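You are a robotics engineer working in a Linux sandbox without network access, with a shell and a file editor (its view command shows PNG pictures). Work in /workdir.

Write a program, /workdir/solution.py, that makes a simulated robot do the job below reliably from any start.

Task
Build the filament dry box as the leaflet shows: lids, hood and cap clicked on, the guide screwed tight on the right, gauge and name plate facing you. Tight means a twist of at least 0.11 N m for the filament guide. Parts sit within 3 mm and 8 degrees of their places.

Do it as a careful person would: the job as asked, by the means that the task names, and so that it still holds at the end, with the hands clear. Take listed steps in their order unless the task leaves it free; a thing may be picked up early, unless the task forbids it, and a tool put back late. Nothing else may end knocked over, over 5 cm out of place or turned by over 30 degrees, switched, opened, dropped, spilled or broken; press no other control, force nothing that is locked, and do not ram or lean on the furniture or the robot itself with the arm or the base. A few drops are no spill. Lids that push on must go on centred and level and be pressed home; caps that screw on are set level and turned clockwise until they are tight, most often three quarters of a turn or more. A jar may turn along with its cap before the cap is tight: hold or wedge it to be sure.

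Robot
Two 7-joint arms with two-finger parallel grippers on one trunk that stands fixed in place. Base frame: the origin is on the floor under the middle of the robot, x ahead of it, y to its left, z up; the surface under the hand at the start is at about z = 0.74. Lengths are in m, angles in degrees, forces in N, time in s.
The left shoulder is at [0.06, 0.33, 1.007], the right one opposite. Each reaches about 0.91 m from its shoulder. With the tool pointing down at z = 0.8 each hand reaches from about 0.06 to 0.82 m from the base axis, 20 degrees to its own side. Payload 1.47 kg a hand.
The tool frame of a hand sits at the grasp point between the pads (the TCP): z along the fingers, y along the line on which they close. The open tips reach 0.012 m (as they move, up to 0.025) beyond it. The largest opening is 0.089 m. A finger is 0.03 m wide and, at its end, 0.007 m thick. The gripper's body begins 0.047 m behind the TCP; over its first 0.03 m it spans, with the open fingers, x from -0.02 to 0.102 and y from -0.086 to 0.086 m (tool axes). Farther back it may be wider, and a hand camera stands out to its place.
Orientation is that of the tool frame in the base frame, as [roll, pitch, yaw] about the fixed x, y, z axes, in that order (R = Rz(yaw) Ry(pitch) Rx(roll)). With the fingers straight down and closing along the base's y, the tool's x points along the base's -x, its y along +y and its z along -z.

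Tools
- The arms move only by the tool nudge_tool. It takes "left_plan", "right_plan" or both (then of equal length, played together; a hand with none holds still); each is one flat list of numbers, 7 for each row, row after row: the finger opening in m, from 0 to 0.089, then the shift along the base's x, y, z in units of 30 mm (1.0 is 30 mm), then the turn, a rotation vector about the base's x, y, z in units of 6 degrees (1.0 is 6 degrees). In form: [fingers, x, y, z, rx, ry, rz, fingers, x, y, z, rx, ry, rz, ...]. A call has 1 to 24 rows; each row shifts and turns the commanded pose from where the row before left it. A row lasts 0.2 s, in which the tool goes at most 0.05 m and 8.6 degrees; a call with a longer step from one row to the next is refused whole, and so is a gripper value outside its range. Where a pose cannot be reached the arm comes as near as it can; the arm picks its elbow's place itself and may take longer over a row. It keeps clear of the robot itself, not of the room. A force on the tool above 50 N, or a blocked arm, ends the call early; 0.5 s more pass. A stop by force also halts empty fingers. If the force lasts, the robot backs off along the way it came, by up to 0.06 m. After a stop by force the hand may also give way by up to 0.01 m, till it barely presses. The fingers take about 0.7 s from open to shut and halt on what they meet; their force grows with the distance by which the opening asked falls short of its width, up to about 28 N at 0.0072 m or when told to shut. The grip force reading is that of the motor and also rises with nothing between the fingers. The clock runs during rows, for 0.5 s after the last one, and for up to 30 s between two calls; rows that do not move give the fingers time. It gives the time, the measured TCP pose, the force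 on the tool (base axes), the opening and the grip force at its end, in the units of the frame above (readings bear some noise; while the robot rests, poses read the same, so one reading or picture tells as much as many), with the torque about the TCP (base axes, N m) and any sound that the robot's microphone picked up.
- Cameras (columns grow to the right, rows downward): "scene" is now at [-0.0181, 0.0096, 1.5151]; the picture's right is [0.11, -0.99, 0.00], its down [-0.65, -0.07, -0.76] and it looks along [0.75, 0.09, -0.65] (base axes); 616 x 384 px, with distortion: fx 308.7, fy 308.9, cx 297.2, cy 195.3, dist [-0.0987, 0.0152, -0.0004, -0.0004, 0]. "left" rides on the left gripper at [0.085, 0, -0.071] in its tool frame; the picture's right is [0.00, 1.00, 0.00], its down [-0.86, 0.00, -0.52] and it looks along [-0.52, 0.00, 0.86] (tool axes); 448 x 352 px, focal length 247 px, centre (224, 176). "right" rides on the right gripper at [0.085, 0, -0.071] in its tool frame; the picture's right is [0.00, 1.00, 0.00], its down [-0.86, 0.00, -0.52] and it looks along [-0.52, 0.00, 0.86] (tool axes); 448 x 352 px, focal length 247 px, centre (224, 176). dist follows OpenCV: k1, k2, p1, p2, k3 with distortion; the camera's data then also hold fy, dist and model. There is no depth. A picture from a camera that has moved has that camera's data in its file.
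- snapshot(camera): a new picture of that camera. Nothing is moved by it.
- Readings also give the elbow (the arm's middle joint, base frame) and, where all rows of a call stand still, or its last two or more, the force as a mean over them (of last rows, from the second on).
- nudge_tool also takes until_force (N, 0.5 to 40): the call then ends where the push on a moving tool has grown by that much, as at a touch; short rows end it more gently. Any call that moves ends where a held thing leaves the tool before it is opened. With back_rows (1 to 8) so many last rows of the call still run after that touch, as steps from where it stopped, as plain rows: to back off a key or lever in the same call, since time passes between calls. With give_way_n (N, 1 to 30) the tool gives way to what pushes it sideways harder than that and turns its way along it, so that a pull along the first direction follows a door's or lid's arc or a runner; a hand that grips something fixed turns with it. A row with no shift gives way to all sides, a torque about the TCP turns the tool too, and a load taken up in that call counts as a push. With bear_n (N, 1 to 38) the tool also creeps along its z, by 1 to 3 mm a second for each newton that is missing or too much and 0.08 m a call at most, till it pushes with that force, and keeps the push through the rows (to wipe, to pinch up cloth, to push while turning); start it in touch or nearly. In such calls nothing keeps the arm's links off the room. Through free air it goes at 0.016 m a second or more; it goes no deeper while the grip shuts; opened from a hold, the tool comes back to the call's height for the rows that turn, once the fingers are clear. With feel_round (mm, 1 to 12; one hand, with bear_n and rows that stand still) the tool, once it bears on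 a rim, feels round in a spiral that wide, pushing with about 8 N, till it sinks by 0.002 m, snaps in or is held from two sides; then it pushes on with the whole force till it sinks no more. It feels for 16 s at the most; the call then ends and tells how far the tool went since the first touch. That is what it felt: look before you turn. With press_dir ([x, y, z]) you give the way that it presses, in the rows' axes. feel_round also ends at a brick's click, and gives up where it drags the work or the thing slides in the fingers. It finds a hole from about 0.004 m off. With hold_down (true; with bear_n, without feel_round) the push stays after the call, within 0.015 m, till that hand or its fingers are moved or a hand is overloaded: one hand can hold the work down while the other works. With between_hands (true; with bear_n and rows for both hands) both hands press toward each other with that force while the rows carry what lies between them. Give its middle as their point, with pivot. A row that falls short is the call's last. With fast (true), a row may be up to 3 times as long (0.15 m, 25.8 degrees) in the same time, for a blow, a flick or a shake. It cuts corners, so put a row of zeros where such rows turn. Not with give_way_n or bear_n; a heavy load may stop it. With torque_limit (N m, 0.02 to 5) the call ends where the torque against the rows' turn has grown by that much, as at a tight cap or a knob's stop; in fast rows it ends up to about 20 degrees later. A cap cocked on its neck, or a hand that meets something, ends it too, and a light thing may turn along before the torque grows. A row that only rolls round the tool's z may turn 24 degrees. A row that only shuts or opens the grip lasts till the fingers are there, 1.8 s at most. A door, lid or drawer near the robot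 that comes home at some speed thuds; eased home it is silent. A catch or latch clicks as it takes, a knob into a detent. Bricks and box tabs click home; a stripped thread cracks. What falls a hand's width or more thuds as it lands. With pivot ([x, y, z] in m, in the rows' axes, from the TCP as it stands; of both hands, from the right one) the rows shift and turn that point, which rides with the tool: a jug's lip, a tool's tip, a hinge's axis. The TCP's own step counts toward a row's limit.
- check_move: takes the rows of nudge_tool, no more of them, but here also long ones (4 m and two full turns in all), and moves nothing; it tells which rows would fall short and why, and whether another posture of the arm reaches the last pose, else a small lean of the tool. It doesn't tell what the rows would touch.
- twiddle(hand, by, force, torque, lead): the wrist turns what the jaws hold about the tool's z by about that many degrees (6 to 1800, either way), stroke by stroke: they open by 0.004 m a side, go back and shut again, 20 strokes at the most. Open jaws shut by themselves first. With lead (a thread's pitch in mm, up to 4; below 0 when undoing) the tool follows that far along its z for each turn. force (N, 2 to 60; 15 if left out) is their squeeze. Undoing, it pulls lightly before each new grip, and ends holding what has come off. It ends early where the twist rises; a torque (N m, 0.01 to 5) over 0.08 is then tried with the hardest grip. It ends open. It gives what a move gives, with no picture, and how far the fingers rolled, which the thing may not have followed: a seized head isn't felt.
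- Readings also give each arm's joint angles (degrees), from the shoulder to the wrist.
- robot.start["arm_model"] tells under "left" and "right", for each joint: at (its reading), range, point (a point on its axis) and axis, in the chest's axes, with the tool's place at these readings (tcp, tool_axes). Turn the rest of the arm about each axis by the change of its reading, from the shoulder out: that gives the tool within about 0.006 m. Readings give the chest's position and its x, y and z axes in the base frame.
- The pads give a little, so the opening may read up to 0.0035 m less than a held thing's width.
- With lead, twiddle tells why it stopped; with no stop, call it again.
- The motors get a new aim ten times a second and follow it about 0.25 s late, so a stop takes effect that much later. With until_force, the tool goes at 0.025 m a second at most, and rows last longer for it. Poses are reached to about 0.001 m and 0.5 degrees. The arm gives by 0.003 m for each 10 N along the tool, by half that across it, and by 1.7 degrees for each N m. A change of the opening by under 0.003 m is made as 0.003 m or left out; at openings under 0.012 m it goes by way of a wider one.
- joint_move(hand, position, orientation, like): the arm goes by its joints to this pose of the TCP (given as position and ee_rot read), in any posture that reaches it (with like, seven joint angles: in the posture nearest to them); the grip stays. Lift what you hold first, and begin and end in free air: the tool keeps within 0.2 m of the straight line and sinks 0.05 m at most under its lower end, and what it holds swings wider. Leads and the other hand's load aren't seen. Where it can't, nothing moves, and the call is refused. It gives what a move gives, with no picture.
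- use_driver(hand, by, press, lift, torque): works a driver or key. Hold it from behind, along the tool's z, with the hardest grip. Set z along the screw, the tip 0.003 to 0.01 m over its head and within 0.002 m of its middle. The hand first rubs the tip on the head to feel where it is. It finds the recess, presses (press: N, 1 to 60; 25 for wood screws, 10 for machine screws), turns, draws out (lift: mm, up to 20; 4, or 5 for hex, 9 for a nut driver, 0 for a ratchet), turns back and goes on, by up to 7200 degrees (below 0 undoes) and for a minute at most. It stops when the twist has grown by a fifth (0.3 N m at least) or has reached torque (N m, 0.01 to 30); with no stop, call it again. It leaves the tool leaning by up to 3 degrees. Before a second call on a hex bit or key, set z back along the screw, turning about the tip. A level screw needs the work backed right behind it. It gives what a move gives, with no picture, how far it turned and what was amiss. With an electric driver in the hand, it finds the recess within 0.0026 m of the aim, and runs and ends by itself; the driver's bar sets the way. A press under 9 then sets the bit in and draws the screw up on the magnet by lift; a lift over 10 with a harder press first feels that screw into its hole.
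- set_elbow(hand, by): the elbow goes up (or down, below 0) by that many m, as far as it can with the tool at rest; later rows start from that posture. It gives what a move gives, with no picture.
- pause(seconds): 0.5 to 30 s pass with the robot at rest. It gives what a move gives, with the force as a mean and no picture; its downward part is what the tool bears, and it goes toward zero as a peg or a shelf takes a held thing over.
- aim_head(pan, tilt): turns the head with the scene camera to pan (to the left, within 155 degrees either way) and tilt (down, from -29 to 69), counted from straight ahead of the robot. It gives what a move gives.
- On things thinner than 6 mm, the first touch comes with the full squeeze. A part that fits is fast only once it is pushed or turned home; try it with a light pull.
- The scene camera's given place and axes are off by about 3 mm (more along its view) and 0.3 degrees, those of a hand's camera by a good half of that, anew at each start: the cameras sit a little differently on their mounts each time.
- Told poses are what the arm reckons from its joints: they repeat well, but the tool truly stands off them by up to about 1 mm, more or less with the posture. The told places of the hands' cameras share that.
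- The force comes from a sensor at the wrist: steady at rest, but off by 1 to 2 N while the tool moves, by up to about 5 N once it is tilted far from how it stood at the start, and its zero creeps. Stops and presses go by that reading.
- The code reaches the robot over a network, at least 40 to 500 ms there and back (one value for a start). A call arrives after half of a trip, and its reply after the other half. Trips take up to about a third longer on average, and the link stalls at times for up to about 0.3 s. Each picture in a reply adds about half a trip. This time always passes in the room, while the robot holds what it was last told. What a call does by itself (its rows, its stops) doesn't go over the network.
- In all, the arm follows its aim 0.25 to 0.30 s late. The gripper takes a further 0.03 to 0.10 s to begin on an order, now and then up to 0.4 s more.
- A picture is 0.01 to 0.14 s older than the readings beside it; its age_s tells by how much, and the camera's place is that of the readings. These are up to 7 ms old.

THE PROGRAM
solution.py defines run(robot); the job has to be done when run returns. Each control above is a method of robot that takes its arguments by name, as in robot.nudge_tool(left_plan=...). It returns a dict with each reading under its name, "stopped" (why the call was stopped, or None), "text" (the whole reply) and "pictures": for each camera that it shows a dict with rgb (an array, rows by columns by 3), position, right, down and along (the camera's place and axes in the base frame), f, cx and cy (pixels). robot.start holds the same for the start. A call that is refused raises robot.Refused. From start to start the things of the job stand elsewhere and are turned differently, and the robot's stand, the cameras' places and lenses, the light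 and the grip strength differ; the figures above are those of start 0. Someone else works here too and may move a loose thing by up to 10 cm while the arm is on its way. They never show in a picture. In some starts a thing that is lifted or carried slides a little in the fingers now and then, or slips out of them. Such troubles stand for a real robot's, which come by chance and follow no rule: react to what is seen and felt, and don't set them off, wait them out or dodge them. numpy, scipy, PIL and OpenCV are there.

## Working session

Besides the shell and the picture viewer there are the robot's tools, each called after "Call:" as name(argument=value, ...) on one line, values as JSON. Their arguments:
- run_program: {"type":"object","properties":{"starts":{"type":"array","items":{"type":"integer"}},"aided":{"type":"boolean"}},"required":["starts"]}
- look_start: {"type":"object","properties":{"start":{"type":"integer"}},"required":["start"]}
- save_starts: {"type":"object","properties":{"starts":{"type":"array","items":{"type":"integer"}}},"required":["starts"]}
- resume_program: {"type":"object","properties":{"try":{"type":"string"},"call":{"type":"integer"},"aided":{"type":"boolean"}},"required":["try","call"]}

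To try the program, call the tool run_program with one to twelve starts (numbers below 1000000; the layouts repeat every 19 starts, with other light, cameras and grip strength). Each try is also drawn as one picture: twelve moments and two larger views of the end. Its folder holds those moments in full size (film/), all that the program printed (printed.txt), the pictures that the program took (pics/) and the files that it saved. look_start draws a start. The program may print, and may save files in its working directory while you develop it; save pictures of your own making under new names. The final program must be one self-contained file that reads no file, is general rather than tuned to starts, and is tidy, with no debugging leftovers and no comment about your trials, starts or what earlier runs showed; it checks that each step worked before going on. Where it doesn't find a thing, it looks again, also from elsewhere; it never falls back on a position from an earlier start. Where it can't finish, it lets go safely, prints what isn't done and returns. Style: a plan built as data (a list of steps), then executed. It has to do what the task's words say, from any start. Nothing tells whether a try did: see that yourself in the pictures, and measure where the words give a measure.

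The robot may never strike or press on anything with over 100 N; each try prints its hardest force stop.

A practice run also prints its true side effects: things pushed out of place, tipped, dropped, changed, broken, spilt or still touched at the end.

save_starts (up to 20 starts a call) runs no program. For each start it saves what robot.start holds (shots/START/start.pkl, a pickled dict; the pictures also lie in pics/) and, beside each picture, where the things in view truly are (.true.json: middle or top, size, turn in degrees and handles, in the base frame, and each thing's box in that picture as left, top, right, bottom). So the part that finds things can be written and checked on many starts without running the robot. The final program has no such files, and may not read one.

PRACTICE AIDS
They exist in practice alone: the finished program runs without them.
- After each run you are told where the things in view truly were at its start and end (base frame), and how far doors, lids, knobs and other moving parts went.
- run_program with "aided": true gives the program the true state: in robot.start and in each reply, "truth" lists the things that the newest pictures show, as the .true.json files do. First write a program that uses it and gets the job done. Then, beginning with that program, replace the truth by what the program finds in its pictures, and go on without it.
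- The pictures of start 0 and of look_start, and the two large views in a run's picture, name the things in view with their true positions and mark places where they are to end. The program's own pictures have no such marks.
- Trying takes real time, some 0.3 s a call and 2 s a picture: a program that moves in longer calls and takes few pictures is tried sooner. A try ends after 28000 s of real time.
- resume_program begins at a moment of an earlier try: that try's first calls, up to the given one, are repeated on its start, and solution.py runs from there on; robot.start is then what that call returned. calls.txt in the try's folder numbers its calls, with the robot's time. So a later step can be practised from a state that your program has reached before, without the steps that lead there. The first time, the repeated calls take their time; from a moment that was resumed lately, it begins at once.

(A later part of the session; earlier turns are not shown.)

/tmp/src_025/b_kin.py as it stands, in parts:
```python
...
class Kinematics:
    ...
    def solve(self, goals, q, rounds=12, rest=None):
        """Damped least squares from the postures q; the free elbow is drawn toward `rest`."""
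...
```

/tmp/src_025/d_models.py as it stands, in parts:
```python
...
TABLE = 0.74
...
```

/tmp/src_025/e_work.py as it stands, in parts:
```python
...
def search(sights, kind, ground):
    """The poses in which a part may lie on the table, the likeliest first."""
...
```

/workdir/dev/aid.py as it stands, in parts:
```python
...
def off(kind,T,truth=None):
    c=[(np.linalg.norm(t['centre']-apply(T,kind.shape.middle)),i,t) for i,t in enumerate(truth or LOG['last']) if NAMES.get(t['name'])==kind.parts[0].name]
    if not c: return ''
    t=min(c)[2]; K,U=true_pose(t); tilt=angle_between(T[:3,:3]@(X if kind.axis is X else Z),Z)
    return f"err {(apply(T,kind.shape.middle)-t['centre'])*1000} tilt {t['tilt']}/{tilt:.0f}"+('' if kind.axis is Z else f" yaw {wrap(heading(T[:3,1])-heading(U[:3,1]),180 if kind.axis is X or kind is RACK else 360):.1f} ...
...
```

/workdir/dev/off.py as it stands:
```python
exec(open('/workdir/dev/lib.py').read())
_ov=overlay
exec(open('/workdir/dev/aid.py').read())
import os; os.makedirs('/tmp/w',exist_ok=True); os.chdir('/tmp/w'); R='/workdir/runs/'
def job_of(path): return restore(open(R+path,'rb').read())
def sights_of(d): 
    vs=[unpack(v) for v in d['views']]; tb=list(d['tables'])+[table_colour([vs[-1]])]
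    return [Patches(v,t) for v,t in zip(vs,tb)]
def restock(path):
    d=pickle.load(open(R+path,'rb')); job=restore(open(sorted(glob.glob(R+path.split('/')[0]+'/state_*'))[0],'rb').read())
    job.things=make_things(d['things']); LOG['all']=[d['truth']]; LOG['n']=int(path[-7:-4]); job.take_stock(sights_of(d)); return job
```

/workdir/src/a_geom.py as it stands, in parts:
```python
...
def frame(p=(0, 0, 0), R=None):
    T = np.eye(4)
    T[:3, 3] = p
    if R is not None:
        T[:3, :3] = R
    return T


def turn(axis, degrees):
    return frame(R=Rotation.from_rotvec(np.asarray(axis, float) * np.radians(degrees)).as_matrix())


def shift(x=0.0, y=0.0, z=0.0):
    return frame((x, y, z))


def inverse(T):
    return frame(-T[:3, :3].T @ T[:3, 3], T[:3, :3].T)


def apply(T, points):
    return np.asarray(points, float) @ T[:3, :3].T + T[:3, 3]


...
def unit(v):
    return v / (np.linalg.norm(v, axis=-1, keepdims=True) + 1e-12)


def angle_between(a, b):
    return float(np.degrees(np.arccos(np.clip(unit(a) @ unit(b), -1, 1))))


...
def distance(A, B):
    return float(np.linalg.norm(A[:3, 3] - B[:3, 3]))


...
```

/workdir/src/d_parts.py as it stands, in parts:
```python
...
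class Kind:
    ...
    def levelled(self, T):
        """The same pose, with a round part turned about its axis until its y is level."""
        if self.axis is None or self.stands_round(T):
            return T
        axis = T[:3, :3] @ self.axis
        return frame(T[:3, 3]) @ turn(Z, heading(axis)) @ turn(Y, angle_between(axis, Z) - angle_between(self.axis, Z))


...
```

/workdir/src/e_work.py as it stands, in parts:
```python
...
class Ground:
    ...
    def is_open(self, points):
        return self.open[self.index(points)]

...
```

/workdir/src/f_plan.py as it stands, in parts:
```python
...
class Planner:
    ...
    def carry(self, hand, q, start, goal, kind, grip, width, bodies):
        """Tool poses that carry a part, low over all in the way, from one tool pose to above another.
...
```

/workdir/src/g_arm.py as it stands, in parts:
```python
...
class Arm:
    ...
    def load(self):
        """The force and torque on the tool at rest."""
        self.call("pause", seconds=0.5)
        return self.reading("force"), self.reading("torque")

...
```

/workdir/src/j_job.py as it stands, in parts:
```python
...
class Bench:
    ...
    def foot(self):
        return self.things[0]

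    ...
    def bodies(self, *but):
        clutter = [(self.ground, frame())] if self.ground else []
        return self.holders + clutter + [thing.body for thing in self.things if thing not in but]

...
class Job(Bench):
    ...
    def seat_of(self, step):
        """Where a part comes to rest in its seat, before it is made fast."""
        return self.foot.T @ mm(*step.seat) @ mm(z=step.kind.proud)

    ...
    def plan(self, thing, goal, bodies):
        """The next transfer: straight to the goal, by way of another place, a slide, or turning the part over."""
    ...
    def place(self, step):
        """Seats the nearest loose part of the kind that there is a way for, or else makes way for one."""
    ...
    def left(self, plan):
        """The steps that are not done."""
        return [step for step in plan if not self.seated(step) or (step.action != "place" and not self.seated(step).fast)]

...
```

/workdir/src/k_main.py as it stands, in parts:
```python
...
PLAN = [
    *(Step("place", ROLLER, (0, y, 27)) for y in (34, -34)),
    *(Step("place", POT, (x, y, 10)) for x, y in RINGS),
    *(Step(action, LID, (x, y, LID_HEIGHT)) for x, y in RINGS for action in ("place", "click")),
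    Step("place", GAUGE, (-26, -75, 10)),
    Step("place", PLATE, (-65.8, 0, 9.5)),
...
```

```bash
cd /workdir; cat > dev/drops.py <<'E'
"""drops.py N: rest poses of parts dropped over the box, from my own part models -> /tmp/drops.pkl"""
exec(open('/workdir/dev/off.py').read())
import mujoco,re
def geoms(shape,T):
    out=''
    for s in shape.solids:
        U=T@s.T
        def g(kind,V,size):
            q=Rotation.from_matrix(V[:3,:3]).as_quat(); return f'<geom type="{kind}" pos="{" ".join(map(str,V[:3,3]))}" quat="{q[3]} {q[0]} {q[1]} {q[2]}" size="{" ".join(map(str,size))}"/>'
        if s.is_round and s.bore>0:
            for a in range(0,360,20): out+=g('box',U@turn(Z,a)@shift((s.half[0]+s.bore)/2),[(s.half[0]-s.bore)/2,s.half[0]*.177,s.half[2]])
        elif s.is_round: out+=g('cylinder',U,[s.half[0],s.half[2]])
        else: out+=g('box',U,s.half)
    return out
def drop(kind,T,bodies,rng):
    q=Rotation.from_matrix(T[:3,:3]).as_quat()
    x=f'<mujoco><option timestep="0.0005"/><default><geom friction="0.6 0.002 0.0003" condim="6" solref="0.003 0.7"/></default><worldbody><geom type="plane" size="2 2 1" pos="0 0 {TABLE}"/>'+''.join(geoms(*b) for b in bodies if isinstance(b[0],Shape))+f'<body pos="{" ".join(map(str,T[:3,3]))}" quat="{q[3]} {q[0]} {q[1]} {q[2]}"><freejoint/>{geoms(kind.shape,frame())}</body></worldbody></mujoco>'
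    m=mujoco.MjModel.from_xml_string(x); d=mujoco.MjData(m); d.qvel[:]=rng.normal(size=6)*[.07,.07,0,2,2,2]
    mujoco.mj_step(m,d,4000); w,a,b,c=d.qpos[3:]
    return frame(d.qpos[:3].copy(),Rotation.from_quat([a,b,c,w]).as_matrix())
states=[]
for log in glob.glob(R+'0[345]*/log.txt'):
    if not re.search(r'/(038|041|047|049|052)_',log) or '181' in log: continue
    for l in open(log):
        m=re.match(r'== place (.+?) (\d+) ',l)
        if m and m[1] not in('spool','hood'): states.append((log[len(R):-7]+f'state_{int(m[2]):03d}.pkl',m[1]))
rng=np.random.default_rng(0); out=[]
for name in ('roller','pot','lid','gauge','name plate','guide','cap'):
    c=[s for s,n in states if n==name]
    for _ in range(int(sys.argv[1])//(3 if name in('guide','cap') else 1)):
        s=c[rng.integers(len(c))]; job=job_of(s); step=job.left(PLAN)[0]
        if step.kind.name!=name: continue
        i=min((i for i,t in enumerate(job.things) if t.kind is step.kind and t.seat is None),key=lambda i:distance(job.things[i].T,job.seat_of(step)),default=None)
        if i is None: continue
        th=job.things[i]; goal=job.seat_of(step); u=unit((th.T-goal)[:3,3]*[1,1,0])
        T=frame(goal[:3,3]+u*rng.uniform(0.005,0.11)+Z*0.055)@turn(Z,rng.uniform(-40,40))@turn(rng.normal(size=3),6)@frame(R=goal[:3,:3])
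        T=step.kind.levelled(drop(step.kind,T,job.bodies(th),rng))
        if job.ground.is_open(apply(T,step.kind.shape.middle)): out.append((s,i,T))
pickle.dump(out,open('/tmp/drops.pkl','wb')); print(len(out))
E
cat > dev/mc.py <<'E'
"""mc.py kinds part/of [only]: can the planner bring each dropped part to its seat?"""
exec(open('/workdir/dev/off.py').read())
import io; kinds=sys.argv[1].split(','); a,b=map(int,sys.argv[2].split('/')); only=list(map(int,sys.argv[3:])); rng=np.random.default_rng(0); res=collections.defaultdict(list)
save_state=lambda job:0
for n,(s,i,T) in enumerate(pickle.load(open('/tmp/drops.pkl','rb'))):
    if n%b!=a or (only and n not in only): continue
    job=job_of(s); th=job.things[i]
    if th.kind.name[:3] not in kinds and kinds!=['all']: continue
    th.T=T; th.sure=True; step=job.left(PLAN)[0]; goal=job.seat_of(step); out='ok'; legs=0; t0=time.process_time(); P=job.planner
    with contextlib.redirect_stdout(io.StringIO()):
        for legs in range(1,8):
            r=job.plan(th,goal,job.bodies(th))
            if not r: out='NONE'; break
            h=r.pick.hold; K=P.arms[h.hand]
            for sgn in (-1,1):
                q=K.solve(h.tool[None],(h.q+sgn*np.array([-5,0,8,0,0,0,0]))[None])[0][0]
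                if P.carry(h.hand,q,h.tool,r.place.hold.tool,th.kind,inverse(h.grasp.T),h.grasp.width,job.bodies(th)) is None: out='shaky'
            th.T=r.goal
            if r.goal is goal: break
        else: out='LOOP'
    loc=apply(inverse(job.foot.T)@T,th.kind.shape.middle)*1000; inside=abs(loc[0]+10)<75 and abs(loc[1])<118
    res[th.kind.name].append((out,inside,legs,time.process_time()-t0))
    if out!='ok': print(n,th.kind.name,out,'leg',legs,loc.round(),'tilt',round(angle_between(T[:3,:3]@(X if th.kind.axis is X else Z),Z)),flush=True)
for k,v in res.items(): print(k,len(v),'inside',sum(x[1] for x in v),dict(collections.Counter(x[0] for x in v)),'legs %.1f cpu %.1f'%(np.mean([x[2] for x in v]),np.mean([x[3] for x in v])))
E
export OMP_NUM_THREADS=1 OPENBLAS_NUM_THREADS=1; time python3 dev/drops.py 40; (python3 dev/mc.py all 0/2 > /tmp/mc0.txt 2>&1 &  python3 dev/mc.py all 1/2 > /tmp/mc1.txt 2>&1; wait); cat /tmp/mc0.txt /tmp/mc1.txt
```

```text
218
Still running in the background as job /tmp/bash_jobs.1000/72f4b287ff5d (pid 15392).
real	0m17.452s
user	0m16.360s
sys	0m0.097s
```

```bash
cat /tmp/bash_jobs.1000/72f4b287ff5d/rc; cat /tmp/mc0.txt /tmp/mc1.txt; cd /workdir; cmp solution.py dev/clean_v4.py
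```

```text
0
2 roller NONE leg 1 [-101. -157.   14.] tilt 90
4 roller NONE leg 1 [-63. 132.  14.] tilt 90
14 roller NONE leg 1 [-42.  -0.  26.] tilt 95
18 roller NONE leg 1 [-137.  -39.   14.] tilt 90
24 roller NONE leg 1 [-105.   34.   17.] tilt 96
32 roller NONE leg 1 [-20. -15.  24.] tilt 90
34 roller NONE leg 1 [ -35. -238.   14.] tilt 90
40 pot shaky leg 3 [-27.  74.  32.] tilt 84
46 pot NONE leg 1 [ -1. 134.  15.] tilt 90
50 pot NONE leg 1 [-25.  82.  30.] tilt 116
54 pot NONE leg 1 [-119. -114.   20.] tilt 180
56 pot NONE leg 1 [-90. 101.  21.] tilt 173
58 pot NONE leg 1 [-35. 152.  15.] tilt 90
60 pot NONE leg 1 [-33. 174.  15.] tilt 90
62 pot NONE leg 1 [-72. 172.  15.] tilt 90
66 pot NONE leg 1 [-33.  -4.  27.] tilt 84
84 lid NONE leg 1 [-40. 133.   5.] tilt 0
86 lid shaky leg 2 [-174.  350.    6.] tilt 178
96 lid NONE leg 1 [-16.  13.  25.] tilt 90
98 lid NONE leg 1 [-30.  -0.  15.] tilt 0
108 lid shaky leg 2 [-34. 139.   6.] tilt 179
116 gauge NONE leg 1 [-15. -73.  30.] tilt 67
118 gauge shaky leg 3 [ -33. -131.   16.] tilt 180
120 gauge NONE leg 1 [-10. -73.  25.] tilt 90
122 gauge NONE leg 1 [ -54. -117.   17.] tilt 90
126 gauge shaky leg 3 [-92. -87.  12.] tilt 108
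144 gauge shaky leg 3 [ -70. -143.   17.] tilt 90
158 name plate NONE leg 1 [-73. -56.  14.] tilt 87
162 name plate NONE leg 1 [-108.  -83.    4.] tilt 90
164 name plate NONE leg 1 [ -97. -112.    4.] tilt 90
168 name plate NONE leg 1 [-84. -67.  11.] tilt 98
170 name plate NONE leg 1 [-62. -77.  18.] tilt 64
174 name plate NONE leg 1 [-83. -62.  11.] tilt 104
176 name plate NONE leg 1 [-141.  -45.    7.] tilt 74
182 name plate NONE leg 1 [-92. -58.   9.] tilt 99
186 name plate NONE leg 1 [-84. -41.  10.] tilt 57
194 guide NONE leg 1 [  22. -400.   13.] tilt 90
208 cap NONE leg 1 [  17. -139.    9.] tilt 90
roller 20 inside 8 {'ok': 13, 'NONE': 7} legs 1.0 cpu 2.5
pot 19 inside 6 {'shaky': 1, 'ok': 10, 'NONE': 8} legs 1.6 cpu 7.0
lid 18 inside 6 {'ok': 13, 'NONE': 3, 'shaky': 2} legs 1.2 cpu 4.0
gauge 20 inside 8 {'ok': 14, 'NONE': 3, 'shaky': 3} legs 2.2 cpu 8.9
name plate 20 inside 6 {'ok': 11, 'NONE': 9} legs 1.5 cpu 6.3
guide 6 inside 1 {'NONE': 1, 'ok': 5} legs 1.2 cpu 5.9
cap 6 inside 0 {'ok': 5, 'NONE': 1} legs 1.3 cpu 5.0
7 roller NONE leg 1 [-117.  213.   14.] tilt 90
15 roller NONE leg 1 [-87.  26.  18.] tilt 80
29 roller NONE leg 1 [-89.  27.  14.] tilt 90
31 roller NONE leg 1 [ -9. -32.  24.] tilt 90
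33 roller NONE leg 1 [-41. -15.  26.] tilt 94
37 roller NONE leg 1 [-43. -15.  26.] tilt 95
41 pot NONE leg 1 [127.  36.  15.] tilt 90
47 pot shaky leg 2 [-22. 135.  15.] tilt 90
63 pot NONE leg 1 [32. -0. 26.] tilt 88
71 pot NONE leg 1 [  4. 100.  32.] tilt 69
77 pot NONE leg 1 [-0.  0. 25.] tilt 90
95 lid shaky leg 2 [-36. 142.   6.] tilt 179
99 lid NONE leg 1 [ -0. -55.  25.] tilt 90
101 lid NONE leg 1 [-60. 135.  15.] tilt 90
107 lid NONE leg 1 [-25. 126.   6.] tilt 179
109 lid NONE leg 1 [ 0.  4. 15.] tilt 180
113 lid NONE leg 1 [-38. -67.  23.] tilt 167
127 gauge shaky leg 3 [-68. -81.  19.] tilt 110
129 gauge shaky leg 3 [-33. -92.  25.] tilt 90
135 gauge NONE leg 1 [  -2. -180.    7.] tilt 90
155 name plate NONE leg 1 [-49. -46.  19.] tilt 116
159 name plate NONE leg 1 [-87. -94.  10.] tilt 76
161 name plate NONE leg 1 [-92. -28.   4.] tilt 90
163 name plate NONE leg 1 [-87.  -1.   8.] tilt 67
165 name plate NONE leg 1 [-106.  -54.    7.] tilt 89
169 name plate NONE leg 1 [-105.   36.    4.] tilt 90
171 name plate NONE leg 1 [-98. -22.   4.] tilt 90
173 name plate shaky leg 3 [-106.  -25.    4.] tilt 90
175 name plate NONE leg 1 [-91. -46.  10.] tilt 81
181 name plate NONE leg 1 [-82. -60.   9.] tilt 119
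183 name plate NONE leg 1 [-85. -61.   9.] tilt 115
185 name plate NONE leg 1 [-90. -58.  10.] tilt 90
189 name plate NONE leg 1 [-88. -40.   9.] tilt 66
191 name plate NONE leg 1 [-144.  -54.    9.] tilt 90
193 name plate NONE leg 1 [-94. -78.   9.] tilt 66
213 cap NONE leg 1 [-93.  11.   9.] tilt 90
215 cap shaky leg 2 [-156. -161.    8.] tilt 180
217 cap NONE leg 1 [  57. -269.    9.] tilt 90
roller 20 inside 10 {'ok': 14, 'NONE': 6} legs 1.0 cpu 2.4
pot 19 inside 6 {'NONE': 4, 'ok': 14, 'shaky': 1} legs 1.7 cpu 4.2
lid 18 inside 7 {'ok': 12, 'shaky': 1, 'NONE': 5} legs 1.2 cpu 3.9
gauge 20 inside 9 {'ok': 17, 'shaky': 2, 'NONE': 1} legs 2.2 cpu 9.0
name plate 20 inside 6 {'NONE': 14, 'ok': 5, 'shaky': 1} legs 1.4 cpu 7.6
guide 6 inside 1 {'ok': 6} legs 1.2 cpu 3.6
cap 6 inside 1 {'ok': 3, 'NONE': 2, 'shaky': 1} legs 1.2 cpu 4.2
```

```bash
cd /workdir; cmp solution.py dev/clean_v4.py && echo same; wc -l src/*.py solution.py
```

```text
same
    98 src/a_geom.py
    78 src/b_kin.py
   157 src/c_shape.py
    45 src/d_models.py
   206 src/d_parts.py
   172 src/e_view.py
   268 src/e_work.py
   246 src/f_plan.py
   191 src/g_arm.py
   628 src/j_job.py
    25 src/k_main.py
  2114 solution.py
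  4228 total
```

```bash
cd /workdir; cat src/d_parts.py src/d_models.py
```

```text
# ---------------------------------------------------------------- the parts

Grasp = collections.namedtuple("Grasp", "T width cost")


def pinches(at, width, reach, leans, depth=3.0, cost=0.0, sides=(0, 180)):
    """Grasps that close along the y of the frame `at` on its origin, coming from its z.

    The lowest corner of the pads ends `reach` mm past that origin, at each lean of the tool.
    """
    grasps = []
    for side, lean in itertools.product(sides, leans):
        sin, cos = abs(np.sin(np.radians(lean))), max(np.cos(np.radians(lean)), 1e-3)
        deep = np.clip((reach - 15 * sin) / cos, depth, reach)
        aside = np.sign(lean) * np.clip((reach - deep * cos) / max(sin, 1e-3) - 15, -11, 0)
        pad = shift(aside / 1000, 0, finger_tip(width / 1000) - deep / 1000)
        grasps.append(Grasp(at @ tool_axes(side, lean) @ inverse(pad), width / 1000, cost + abs(lean - 15) / 60))
    return grasps


def all_round(at, width, across, height):
    """Grasps from all round a part that close along the y of the frame `at` in its middle.

    Some come straight at a face. The others slant into a corner so that the pads clear the table
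    with the part on either of the two faces there, and so serve to turn it over.
    """
    grasps = []
    for quarter, deep in enumerate((height, across) * 2):
        grasps += pinches(at @ turn(Y, 90 * quarter), width, min(deep / 2 - 2, 6), (-20, 0, 20), cost=0.6)
    for flip, spin, lean, side in itertools.product((0, 180), (0, 180), (30, 60), (0, 180)):
        sin, cos = np.sin(np.radians(lean)), np.cos(np.radians(lean))
        pinched = height - 2 - 30 * sin + (across / 2 - 2) * sin / cos
        pad = mm(across / 2 - 2 - 15 * cos, 0, 2 + 15 * sin - height / 2) @ tool_axes(0, lean) @ turn(Z, side)
        if pinched > 2.5:
            T = at @ turn(Y, flip) @ turn(Z, spin) @ pad @ shift(z=-finger_tip(width / 1000))
            grasps.append(Grasp(T, width / 1000, 0.6 + 4 / pinched))
    return grasps


def presses(height, leans=(12, 20, 30, 40, 50, 60)):
    """Poses in which the lower edge of the shut finger tips lies just over the middle of a top."""
    edge = shift(-0.015, 0, finger_tip(0))
    return [Grasp(mm(z=height + 4) @ tool_axes(0, lean) @ inverse(edge), 0.0, lean / 60) for lean in leans]


def mm(x=0.0, y=0.0, z=0.0):
    return shift(x / 1000, y / 1000, z / 1000)


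class Kind:
    """A sort of part: its shape, the turns that leave it the same, and the ways to grip it.

    It is laid out in one of the `usual` ways, and can lie on the table in its `rests`; `yaws` are the headings
    that a search tells apart. The `spare` grasps serve where it lies otherwise, the `hauls` to slide it along.
    It stands `proud` of its seat by so many millimetres until it is clicked or screwed home.
    It may be made up of other `parts`.
    """

    def __init__(self, name, shape, turns=(frame(),), axis=None, grasps=(), spare=(), hauls=(),
                 usual=(frame(),), rests=(frame(),), yaws=range(0, 180, 15), proud=0.0, parts=()):
        self.name, self.shape, self.turns, self.axis = name, shape, np.array(turns), axis
        self.grasps, self.spare, self.hauls, self.yaws, self.proud = list(grasps), list(spare), hauls, yaws, proud
        self.usual, self.rests = ([shift(z=TABLE - (shape.corners @ R[2, :3]).min()) @ R for R in ways]
                                  for ways in (usual, rests))
        self.points = shape.surface(min(0.012, shape.radius / 4))
        self.large, self.parts = bool(shape.radius > 0.05), parts or (self,)

    def stands_round(self, T):
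        """Whether a turn about the vertical leaves the part the same in this pose."""
        return self.axis is not None and abs(T[2, :3] @ self.axis) > 0.99

    def end_for_end(self, T):
        return T @ about(self.shape.middle, X, 180)

    def levelled(self, T):
        """The same pose, with a round part turned about its axis until its y is level."""
        if self.axis is None or self.stands_round(T):
            return T
        axis = T[:3, :3] @ self.axis
        return frame(T[:3, 3]) @ turn(Z, heading(axis)) @ turn(Y, angle_between(axis, Z) - angle_between(self.axis, Z))


def foot_shape():
    solids = painted(DARK, box((-54.7, 54.8), (-106.5, 106.5), (0, 10), "plain"),
                     box((-74.8, -54), (-107.5, 107.5), (0, 9)), or_else=GREY)
    lines, circles = rectangle(0, 0, 49.4, 101.4, 10), []
    for x, y, outer, inner, top, lip in ((0, 0, (54.8, 106.5), (49.4, 101.4), 17, 14.4),
                                         (-26, -75, (10.6, 20.6), (7.4, 17.4), 17.8, 16.3),
                                         (-65.8, 0, (7.6, 28.5), (4.7, 25.4), 16.3, 14.8)):
        solids += walls(x, y, outer, inner, (9, lip), "plain")
        solids += walls(x, y, outer, np.array(outer) - 1.5, (lip, top), "plain")
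        lines += rectangle(x, y, *outer, top) + rectangle(x, y, *inner, lip)
    lines += rectangle(0, 0, 55.5, 107.8, 1)
    for x, y in RINGS:
        solids.append(cylinder(18.6, (10, 17.7), x, y, "glass", bore=15.5))
        circles += [(x, y, 17.7, 18.6), (x, y, 15.7, 15.5)]
    for x, y in itertools.product((-31, 31), (-34, 34)):
        solids += [box((x - 3, x + 3), (y + s * 4.5, y + s * 10), (10, 31.5)) for s in (-1, 1)]
        solids.append(box((x - 3, x + 3), (y - 10, y + 10), (10, 22.5)))
    return Shape(solids, lines, circles)


def hood_shape():
    outer, inner = (48.4, 100.3), (46.4, 98.3)
    solids = painted(ORANGE, box((-7.8, 7.8), (-29.2, 29.2), (149.6, 172)))
    solids += painted(DARK, box((-48.4, 48.4), (-100.3, 100.3), (147.6, 149.6)), or_else=GREY)
    solids += painted(YELLOW, cylinder(9, (149.6, 153), 0, -71.8), cylinder(4, (153, 163), 0, -71.8), or_else=ORANGE)
    solids += [box((a * 45.4, a * 48.4), (b * 97.3, b * 100.3), (9.5, 147.6)) for a in (-1, 1) for b in (-1, 1)]
    solids += walls(0, 0, outer, inner, (0, 9.5), "plain") + walls(0, 0, outer, inner, (9.5, 147.6), "glass")
    return Shape(solids, rectangle(0, 0, *outer, 0) + rectangle(0, 0, *outer, 9.5))


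RINGS = ((22, 77), (22, -77), (-22, 77))
LID_HEIGHT = 43.3
ROUND = [turn(Z, a) for a in range(0, 360, 15)]
LEANS = (0, 8, 15, 22, 30, 38, 45)
CROSSWISE = turn(Z, 90)

ROUND_RESTS = (frame(), turn(Y, 90), turn(Y, 180))
BLOCK_RESTS = (frame(), turn(Y, 90), turn(X, 90))
HOOD_RESTS = (frame(), turn(Y, -90), turn(Y, 90))
ALL_YAWS = range(0, 360, 15)

FOOT = Kind("foot", foot_shape(), yaws=range(-75, 91, 15))
ROLLER = Kind("roller",
              Shape(painted(ORANGE, drum(10, (-24, 24)), drum(14, (-26.5, -24)), drum(14, (24, 26.5)))
                    + [drum(4, (-34, 34))]),
              [turn(Z, 0), turn(Z, 180)], X, pinches(frame(), 20, 13, (0, 8, 15, 21, 26), sides=(0,)),
              [g for a in (-40, -20, 0, 20, 40) for g in pinches(turn(X, a), 20, 7, (-25, 0, 25), cost=0.6, sides=(0,))],
              usual=[mm(z=8.5)])
POT = Kind("pot",
           Shape(painted(WHITE | GREY, cylinder(15, (0, 33.5)), cylinder(12, (33.5, 39.5)), or_else=ORANGE)
                 + painted(ORANGE, cylinder(9.3, (39.4, 39.5)))),
           ROUND, Z, pinches(mm(z=27), 30, 10, LEANS, sides=(0,)), all_round(mm(z=19.7), 30, 30, 39.5),
           rests=ROUND_RESTS, yaws=ALL_YAWS)
LID = Kind("lid",
           Shape(painted(TEAL, cylinder(15.45, (0, 10.3))) + [cylinder(14.8, (10.3, 10.9))],
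                 circles=[(0, 0, 0, 12.2)] + [(0, 0, 10.9, r + side) for r in (3.1, 6.6, 10.1) for side in (-0.5, 0.5)]),
           ROUND, Z, pinches(mm(z=8), 31.2, 6.3, LEANS, sides=(0,)), all_round(mm(z=5.45), 31.2, 31, 10.9),
           rests=ROUND_RESTS, yaws=ALL_YAWS, proud=1.2)
JAR = Kind("pot with its lid",
           Shape(painted(TEAL, cylinder(15.45, (33.3, 43.6))) + [cylinder(14.8, (43.6, 44.2))]
                 + painted(WHITE | GREY, cylinder(15, (0, 33.3)), or_else=ORANGE)),
           ROUND, Z, pinches(mm(z=38), 31.2, 12, LEANS, sides=(0,)), all_round(mm(z=22.1), 31, 31, 44.2),
           rests=ROUND_RESTS, yaws=ALL_YAWS, parts=(POT, LID))
GAUGE = Kind("gauge", Shape(painted(WHITE | GREY, box((-7, 7), (-17, 17), (0, 32)))),
             grasps=pinches(mm(z=26) @ CROSSWISE, 14, 12, (-15, 0, 15, 30), cost=0.1)
             + pinches(mm(z=28), 34, 6.5, (-15,) + LEANS),
             spare=all_round(mm(z=16), 34, 14, 32) + all_round(mm(z=16) @ CROSSWISE, 14, 34, 32), rests=BLOCK_RESTS)
PLATE = Kind("name plate", Shape(painted(YELLOW, box((-4, 4), (-25, 25), (0, 24)))),
             grasps=pinches(mm(z=18) @ CROSSWISE, 8, 7, (-15, 0, 15, 30)) + pinches(mm(z=18), 50, 9, (-15,) + LEANS),
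             spare=all_round(mm(z=12), 50, 8, 24) + all_round(mm(z=12) @ CROSSWISE, 8, 50, 24), rests=BLOCK_RESTS)
SPOOL = Kind("spool",
             Shape(painted(GREEN, drum(52, (-19, 19), 26))
                   + painted(GREEN, drum(60, (-22, -19), 26), drum(60, (19, 22), 26), or_else=DARK)),
             [turn(Z, a) @ turn(X, b) for a in (0, 180) for b in range(0, 360, 20)], X,
             pinches(mm(z=43) @ CROSSWISE, 44, 17, (0, 20, 40), depth=10, sides=(0,)),
             [g for s in (-1, 1) for g in pinches(mm(-20.5, s * 38, 2.4), 44, 22, (60, 72), 18, 1.0, (0,))],
             usual=[mm(z=6)], rests=(frame(), turn(Y, 90)))
HOOD = Kind("hood", hood_shape(),
            grasps=pinches(mm(z=164), 60, 12, range(-75, 76, 15), depth=8)
            + pinches(mm(z=169), 60, 11, (-90, 90), depth=10)
            + pinches(mm(z=164) @ CROSSWISE, 16, 12, (0, 15, 30), cost=0.2),
            hauls=[g for a in (-1, 1) for b in (-1, 1) for g in pinches(
                mm(a * 20, b * 99.5, 8) @ turn(X, 180) @ turn(Z, 90 + a * 90), 3, 16, (30, 42), 10, sides=(0,))]
            + [g for a in (-20, 20) for g in pinches(mm(z=173) @ turn(Z, a), 61, 16, (90,), 16)],
            usual=HOOD_RESTS, rests=HOOD_RESTS, yaws=ALL_YAWS, proud=1.2)
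GUIDE = Kind("guide",
             Shape(painted(BLUE, cylinder(11.8, (0, 11)), cylinder(13, (11, 21)), cylinder(5, (21, 30))),
                   circles=[(0, 0, 0, 4.7)]),
             ROUND, Z, pinches(mm(z=16), 26, 11, LEANS, depth=5, sides=(0,)), all_round(mm(z=15), 26, 26, 30),
             rests=ROUND_RESTS[:2], yaws=ALL_YAWS, proud=4.8)
CAP = Kind("cap",
           Shape(painted(RED, cylinder(8.95, (0, 14.6)), cylinder(7.5, (14.6, 16), look="plain")),
                 circles=[(0, 0, 0, 5.3), (0, 0, 16, 7.5)]),
           ROUND, Z, pinches(mm(z=11), 18, 8, LEANS, sides=(0,)),
           all_round(mm(z=8), 18, 18, 16) + pinches(mm(z=11), 18, 8, (90,), 5),
           rests=ROUND_RESTS, yaws=ALL_YAWS, proud=1.2)
MARKED = (GAUGE, PLATE)

RACK = Kind("roller rack", Shape(painted(WHITE | GREY, box((-38, 38), (-60, 60), (0, 5)), or_else=DARK)
                                 + [box((a * 28, a * 35), (b * 24, b * 46), (5, 23), "plain")
                                    for a in (-1, 1) for b in (-1, 1)]))
SPOOL_HOLDER = Shape(painted(WHITE | GREY, box((-30, 30), (-52, 52), (-66, -39))))


class Thing:
    """A part and where it was last seen; once built in, its seat and whether it has been made fast.

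    It is `sure` while it is known how it lies, `upset` if that had to be found out anew,
    and `faced` once the marks on its front have been seen.
    """

    def __init__(self, kind, T, sure):
        self.kind, self.T, self.sure, self.upset = kind, T, sure, False
        self.seat, self.pressed, self.fast, self.faced = None, False, False, kind not in MARKED

    @property
    def body(self):
        tippy = self.seat is None and self.kind in (SPOOL, HOOD)
        return self.kind.shape.with_berth(0.004 * tippy), self.T

    @property
    def centre(self):
        return apply(self.T, self.kind.shape.middle)

# ---------------------------------------------------------------- the hand

TABLE = 0.74
OPEN = 0.089
MOUNT = frame((0.085, 0, -0.071), np.array([[0, 1, 0], [-0.85535, 0, -0.51805], [-0.51805, 0, 0.85535]]).T)


def finger_tip(gap):
    """How far the finger tips reach beyond the TCP; they swing on links."""
    return float(np.sqrt(0.055 ** 2 - (gap / 2 - 0.009) ** 2) - 0.030)


def hand_parts(gap):
    """The solids of a hand at this opening, each with the room it is to keep and its grain."""
    g, t = gap * 500, finger_tip(gap) * 1000
    parts = [(cylinder(57, (-160, -76)), 0.006, 0.016), (box((50, 103), (-22, 22), (-100, -47)), 0.006, 0.014)]
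    for s in (-1, 1):
        parts += [(box((-15, 15), (s * g, s * (g + 7.5)), (t - 14, t)), 0.001, 0.005),
                  (box((-15, 15), (s * g, s * (g + 12)), (t - 37, t - 14)), 0.001, 0.008),
                  (box((-20, 20), (s * g, s * (g + 22)), (t - 51, t - 37)), 0.002, 0.014),
                  (box((-20, 20), (s * g, s * (g + 39)), (-76, t - 51)), 0.003, 0.014)]
    return parts


@functools.lru_cache(None)
def hand_points(gap):
    clouds = [(solid.surface(grain), room) for solid, room, grain in hand_parts(gap)]
    return np.vstack([c for c, _ in clouds]), np.hstack([np.full(len(c), room) for c, room in clouds])


def finger_shape(gap):
    return Shape([solid for solid, _, _ in hand_parts(gap)[2:]])


def finger_outline(gap):
    """The edges of the finger tips as the hand's own camera sees them."""
    g, t = gap * 500, finger_tip(gap) * 1000 - 1.4
    lines = []
    for s in (-1, 1):
        inner, outer = s * g, s * (g + 7.5)
        lines += [[(14.8, s * (g + 2), t - 0.25), (14.8, outer, t - 0.25)], [(12, inner, t), (-12, inner, t)],
                  [(-14.6, inner, t - 2), (-14.6, inner, t - 26)], [(14.8, outer, t), (14.8, outer, t - 13)]]
    return Shape([box((-1, 1), (-1, 1), (t - 1, t), "plain")], lines, clear=True)
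```

```bash
cd /workdir; cat src/f_plan.py src/k_main.py
```

```text
# ---------------------------------------------------------------- planning

Hold = collections.namedtuple("Hold", "hand grasp tool q cost")
Access = collections.namedtuple("Access", "hold opening way")
Transfer = collections.namedtuple("Transfer", "pick place goal")
HOVER = 0.065
AT_EASE = 0.03
PICK_MARGINS = (0.012, 0.007, 0.004, 0.0025)
PLACE_MARGINS = (0.006, 0.003, 0.0018)
POSTURES = ((0, 20, 0, 90, 0, 50, 0), (10, 50, -15, 90, -130, 60, 0), (-10, 50, 15, 90, 130, 60, 0))


def crowded(points, room, bodies):
    """Whether any of the points comes nearer to a body than its room allows."""
    low, high = points.min(axis=0), points.max(axis=0)
    room = np.broadcast_to(room, len(points))
    for shape, T in bodies:
        centre, reach = apply(T, shape.middle), shape.radius + room.max()
        if (centre + reach > low).all() and (centre - reach < high).all():
            near = np.linalg.norm(points - centre, axis=1) < reach
            if near.any() and (shape.clearance(T, points[near]) < room[near]).any():
                return True
    return False


def hand_hits(tool, gap, bodies, extra=0.0):
    points, room = hand_points(round(gap, 4))
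    points = apply(tool, points)
    return bool((points[:, 2] - room - extra < TABLE).any()) or crowded(points, room + extra, bodies)


def between(A, B, share, long_way=False):
    """A pose on the way from A to B: a turn about the vertical, a tilt and a straight shift."""
    R = B[:3, :3] @ A[:3, :3].T
    yaw = np.degrees(np.arctan2(R[1, 0] - R[0, 1], R[0, 0] + R[1, 1]))
    tilt = twist_between(turn(Z, yaw) @ A, B)
    yaw -= 360 * np.sign(yaw) * long_way
    tilt = turn(Z, -yaw)[:3, :3] @ tilt
    return frame(A[:3, 3] + share * (B[:3, 3] - A[:3, 3]), (turn(Z, share * yaw) @ turn(tilt, share) @ A)[:3, :3])


def pair_cost(pair):
    a, b = pair
    return a.cost + b.cost + np.abs(a.q - b.q).max() / 300


def pairs(picks, places):
    """Holds at two places with the same hand and grasp, cheapest first."""
    return sorted(((a, b) for a in picks for b in places if a.hand == b.hand and a.grasp is b.grasp), key=pair_cost)


def lengthened(chains, stops, start):
    """For each stop (a pose and its holds), the cheapest of the costed chains of stops with that one put before it."""
    onward, longer = {}, []
    for cost, chain in chains:
        for hold in chain[0][1]:
            key = hold.hand, id(hold.grasp)
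            onward[key] = min(onward.get(key, (np.inf,)), (cost + hold.cost, chain), key=lambda way: way[0])
    for pose, holds in stops:
        ways = [(hold.cost, onward.get((hold.hand, id(hold.grasp)))) for hold in holds]
        ways = [(cost + rest[0], rest[1]) for cost, rest in ways if rest]
        if ways:
            cost, chain = min(ways, key=lambda way: way[0])
            longer.append((cost + 2 * distance(start, pose), [(pose, holds)] + chain))
    return longer


class Planner:
    """Chooses hands, grasps and paths that the arms can reach and that touch nothing.

    A `whim` above zero shifts the costs about, so that a failed step is not tried the same way again.
    """

    def __init__(self, start):
        self.arms = {hand: Kinematics(start, hand) for hand in HANDS}
        self.whim = 0.0

    def postures(self, hand, tools):
        """The easiest posture for each tool pose and its cost, which is infinite out of reach."""
        arm = self.arms[hand]
        best, cost = np.zeros((len(tools), 7)), np.full(len(tools), np.inf)
        out = tools[:, :3, 3] - 0.247 * tools[:, :3, 2] - arm.shoulder
        near = np.linalg.norm(out, axis=1) < 0.72
        level = tools[:, 2, 2] > -0.75
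        for rest in POSTURES:
            some = np.flatnonzero(near & (level | (rest is POSTURES[0])))
            if len(some):
                q, ease = arm.postures(tools[some], rest)
                slack = np.minimum(q - arm.low, arm.high - q).min(axis=1)
                price = 0.04 / np.maximum(ease, 1e-9) + 4 / slack + np.abs(q[:, [2, 4, 6]]).sum(axis=1) / 500
                better = (ease > AT_EASE) & (price < cost[some]) & ~self.too_low(hand, q)
                best[some[better]], cost[some[better]] = q[better], price[better]
        return best, cost + self.whim * (1 + np.sin(40 * self.whim + 2 * arm.side + tools[:, :3, :3].sum(axis=(1, 2)) * 5))

    def too_low(self, hand, q):
        centres, radii = self.arms[hand].balls(q)
        return (centres[..., 2] - radii < TABLE + 0.005).any(axis=1)

    def arm_hits(self, hand, q, bodies):
        centres, radii = self.arms[hand].balls(q)
        return self.too_low(hand, q)[0] or crowded(centres[0], radii, bodies)

    def track(self, hand, q, tools, bodies, least=0.01):
        """The last posture if the arm can follow these poses from q with the `least` ease, else None."""
        for tool in tools:
            found, ease = self.arms[hand].solve(tool[None], q[None], rounds=5)
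            if ease[0] < least or np.abs(found[0] - q).max() > 45 or self.arm_hits(hand, found, bodies):
                return None
            q = found[0]
        return q

    def holds(self, kind, poses, grasps):
        """For each pose of a part, the grasps within reach, cheapest first."""
        found, options = [[] for _ in poses], []
        for grasp, S in itertools.product(grasps, kind.turns):
            tools = np.array(poses) @ S @ grasp.T
            lowest = (tools[:, 2, :3] @ hand_points(round(grasp.width, 4))[0].T).min(axis=1) + tools[:, 2, 3]
            options += [(i, grasp, tools[i]) for i in np.flatnonzero((lowest > TABLE + 0.001) & (tools[:, 2, 2] < 0.05))]
        for hand in HANDS if options else ():
            for (i, grasp, tool), q, cost in zip(options, *self.postures(hand, np.array([o[2] for o in options]))):
                if np.isfinite(cost):
                    lever = np.hypot(*(tool[:3, 3] - apply(poses[i], kind.shape.middle))[:2]) * (kind is SPOOL)
                    found[i].append(Hold(hand, grasp, tool, q, cost + grasp.cost / 2 + 12 * lever))
        return [sorted(holds, key=lambda hold: hold.cost) for holds in found]

    def access(self, hold, body, bodies, margins):
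        """The widest opening and a direction in which the empty hand comes to this hold or leaves it."""
        width, tool = hold.grasp.width, hold.tool
        if hand_hits(tool, width + 0.0025, bodies + [body]) or self.arm_hits(hold.hand, hold.q, bodies + [body]):
            return None
        for margin, way in itertools.product(margins, (-tool[:3, 2], Z)):
            opening = min(OPEN, width + 2 * margin)
            path = [frame(way * d) @ tool for d in np.linspace(0, HOVER, 7)]
            if (not any(hand_hits(T, opening, bodies + [body]) for T in path)
                    and self.track(hold.hand, hold.q, path[3::3], bodies, AT_EASE) is not None):
                return Access(hold, opening, way)
        return None

    def carry(self, hand, q, start, goal, kind, grip, width, bodies):
        """Tool poses that carry a part, low over all in the way, from one tool pose to above another.

        `grip` is the part's frame in the tool's.
        """
        middle = grip @ frame(kind.shape.middle)
        A, B = start @ middle, goal @ middle
        for long_way in (False, True):
            angle = np.linalg.norm(twist_between(A, B))
            if long_way and angle < 100:
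                break
            count = int(max(distance(A, B) / 0.02, abs(360 * long_way - angle) / 8)) + 2
            line_of = [between(A, B, share, long_way) for share in np.linspace(0, 1, count)]
            heights = []
            for T in line_of:
                tool = frame((0, 0, min(A[2, 3], B[2, 3]) - T[2, 3])) @ T @ inverse(middle)
                for lift in np.arange(0, 0.35, 0.008):
                    raised = shift(z=lift) @ tool
                    points = apply(raised @ grip, kind.points)
                    if not (points[:, 2].min() < TABLE + 0.012 or crowded(points, 0.010, bodies)
                            or hand_hits(raised, width, bodies, 0.008)):
                        break
                heights.append(min(A[2, 3], B[2, 3]) + lift)
            heights[0], heights[-1] = max(heights[0], A[2, 3] + 0.012), max(heights[-1], B[2, 3] + 0.012)
            heights = np.minimum(np.maximum.accumulate(heights), np.maximum.accumulate(heights[::-1])[::-1])
            last = heights[-1]
            heights = ndimage.maximum_filter1d(heights, 3)
            path = [shift(z=z - T[2, 3]) @ T @ inverse(middle) for z, T in zip(np.r_[heights, last], line_of + [B])]
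            if self.track(hand, q, [between(start, path[0], 0.5)] + path + [goal], bodies) is not None:
                return path
        return None

    def transfer(self, kind, start, goal, picks, places, bodies, tries=12):
        """The cheapest pair of holds that takes a part from `start` to `goal` in one grasp."""
        known = {}

        def access(hold, T, margins):
            if id(hold) not in known:
                known[id(hold)] = self.access(hold, (kind.shape, T), bodies, margins)
            return known[id(hold)]

        for a, b in pairs(picks, places):
            place = access(b, goal, PLACE_MARGINS)
            pick = place and access(a, start, PICK_MARGINS)
            if pick:
                grip = inverse(a.grasp.T)
                if self.carry(a.hand, a.q, a.tool, b.tool, kind, grip, a.grasp.width, bodies) is not None:
                    return Transfer(pick, place, goal)
                tries -= 1
                if tries == 0:
                    break
        return None

    def route(self, kind, start, goal, bodies, spots=(), spare=()):
        """The first transfer on the way to the goal, which may lead by some of the free `spots`."""
        picks, places = self.holds(kind, [start, goal], [*kind.grasps, *spare])
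        direct = self.transfer(kind, start, goal, picks, places, bodies)
        if direct or not spots:
            return direct
        picks = self.usable(picks, (kind.shape, start), bodies, PICK_MARGINS, 12 + 2 * len(spare))
        places = self.usable(places, (kind.shape, goal), bodies, PLACE_MARGINS, 12 + 2 * len(spare))
        if not picks or not places:
            return None
        grasps = list({id(grasp): grasp for grasp in [hold.grasp for hold in picks + places] + list(spare)}.values())
        stops, chains = list(zip(spots, self.holds(kind, spots, grasps))), [(0.0, [(goal, places)])]
        for _ in range(4 if spare else 1):
            chains = lengthened(chains, stops, start)
            options = [(cost + pair_cost(pair), chain) for cost, chain in chains for pair in pairs(picks, chain[0][1])[:1]]
            for _, chain in sorted(options, key=lambda option: option[0])[:40]:
                legs = (self.transfer(kind, A, B, a, b, bodies, 3)
                        for (A, a), (B, b) in zip([(start, picks)] + chain, chain))
                first = next(legs)
                if first and all(legs):
                    return first
        return None

    def usable(self, holds, body, bodies, margins, most=12):
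        """The best hold of each grasp and hand that can be come at."""
        found = {}
        for hold in holds:
            key = hold.hand, id(hold.grasp)
            if key not in found and len(found) < most and self.access(hold, body, bodies, margins):
                found[key] = hold
        return list(found.values())

    def haul(self, kind, start, goal, bodies, spots, fits):
        """A slide over the table to a place from which there is a route to the goal."""
        centre = apply(start, kind.shape.middle)
        moves = [(shift(x, y) @ about(centre, Z, a) @ start, 4 * np.hypot(x, y) + abs(a) / 150)
                 for x in np.arange(-0.18, 0.01, 0.03) for y in np.arange(-0.12, 0.13, 0.04) for a in range(-90, 91, 18)]
        moves = [(T, effort) for T, effort in moves if fits(T)]
        poses = [T for T, _ in moves]
        picks = self.usable(self.holds(kind, [start], kind.hauls)[0], (kind.shape, start), bodies, PICK_MARGINS[:2])
        options = [(pair_cost(pair) + later[0].cost * 2 + effort, T, pair)
                   for (T, effort), holds, later in zip(moves, self.holds(kind, poses, kind.hauls),
                                                       self.holds(kind, poses, kind.grasps))
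                   for pair in pairs(picks, holds)[:1] if later] if picks and moves else []
        for _, T, (a, b) in sorted(options, key=lambda option: option[0])[:150]:
            path = [between(start, T, share) for share in np.linspace(0, 1, 10)]
            tools = [P @ a.grasp.T for P in path]
            place = self.access(b, (kind.shape, T), bodies, PICK_MARGINS[:2])
            if (place and not any(crowded(apply(P, kind.points), 0.004, bodies) for P in path[1:])
                    and not any(hand_hits(tool, a.grasp.width, bodies) for tool in tools)
                    and self.track(a.hand, a.q, tools, bodies) is not None and self.route(kind, T, goal, bodies, spots)):
                return Transfer(self.access(a, (kind.shape, start), bodies, PICK_MARGINS), place, T)
        return None



# ---------------------------------------------------------------- the plan

Step = collections.namedtuple("Step", "action kind seat")
PATIENCE = 7

PLAN = [
    *(Step("place", ROLLER, (0, y, 27)) for y in (34, -34)),
    *(Step("place", POT, (x, y, 10)) for x, y in RINGS),
    *(Step(action, LID, (x, y, LID_HEIGHT)) for x, y in RINGS for action in ("place", "click")),
    Step("place", GAUGE, (-26, -75, 10)),
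    Step("place", PLATE, (-65.8, 0, 9.5)),
    Step("place", SPOOL, (0, 0, 87)),
    *(Step(action, HOOD, (0, 0, 10)) for action in ("place", "click")),
    *(Step(action, GUIDE, (0, -71.8, 162.3)) for action in ("place", "screw")),
    *(Step(action, CAP, (0, -71.8, 183.9)) for action in ("place", "click")),
]


def run(robot):
    job = Job(robot)
    job.carry_out(PLAN)
    for step in job.left(PLAN):
        print(f"not done: {step.action} the {step.kind.name}")
```

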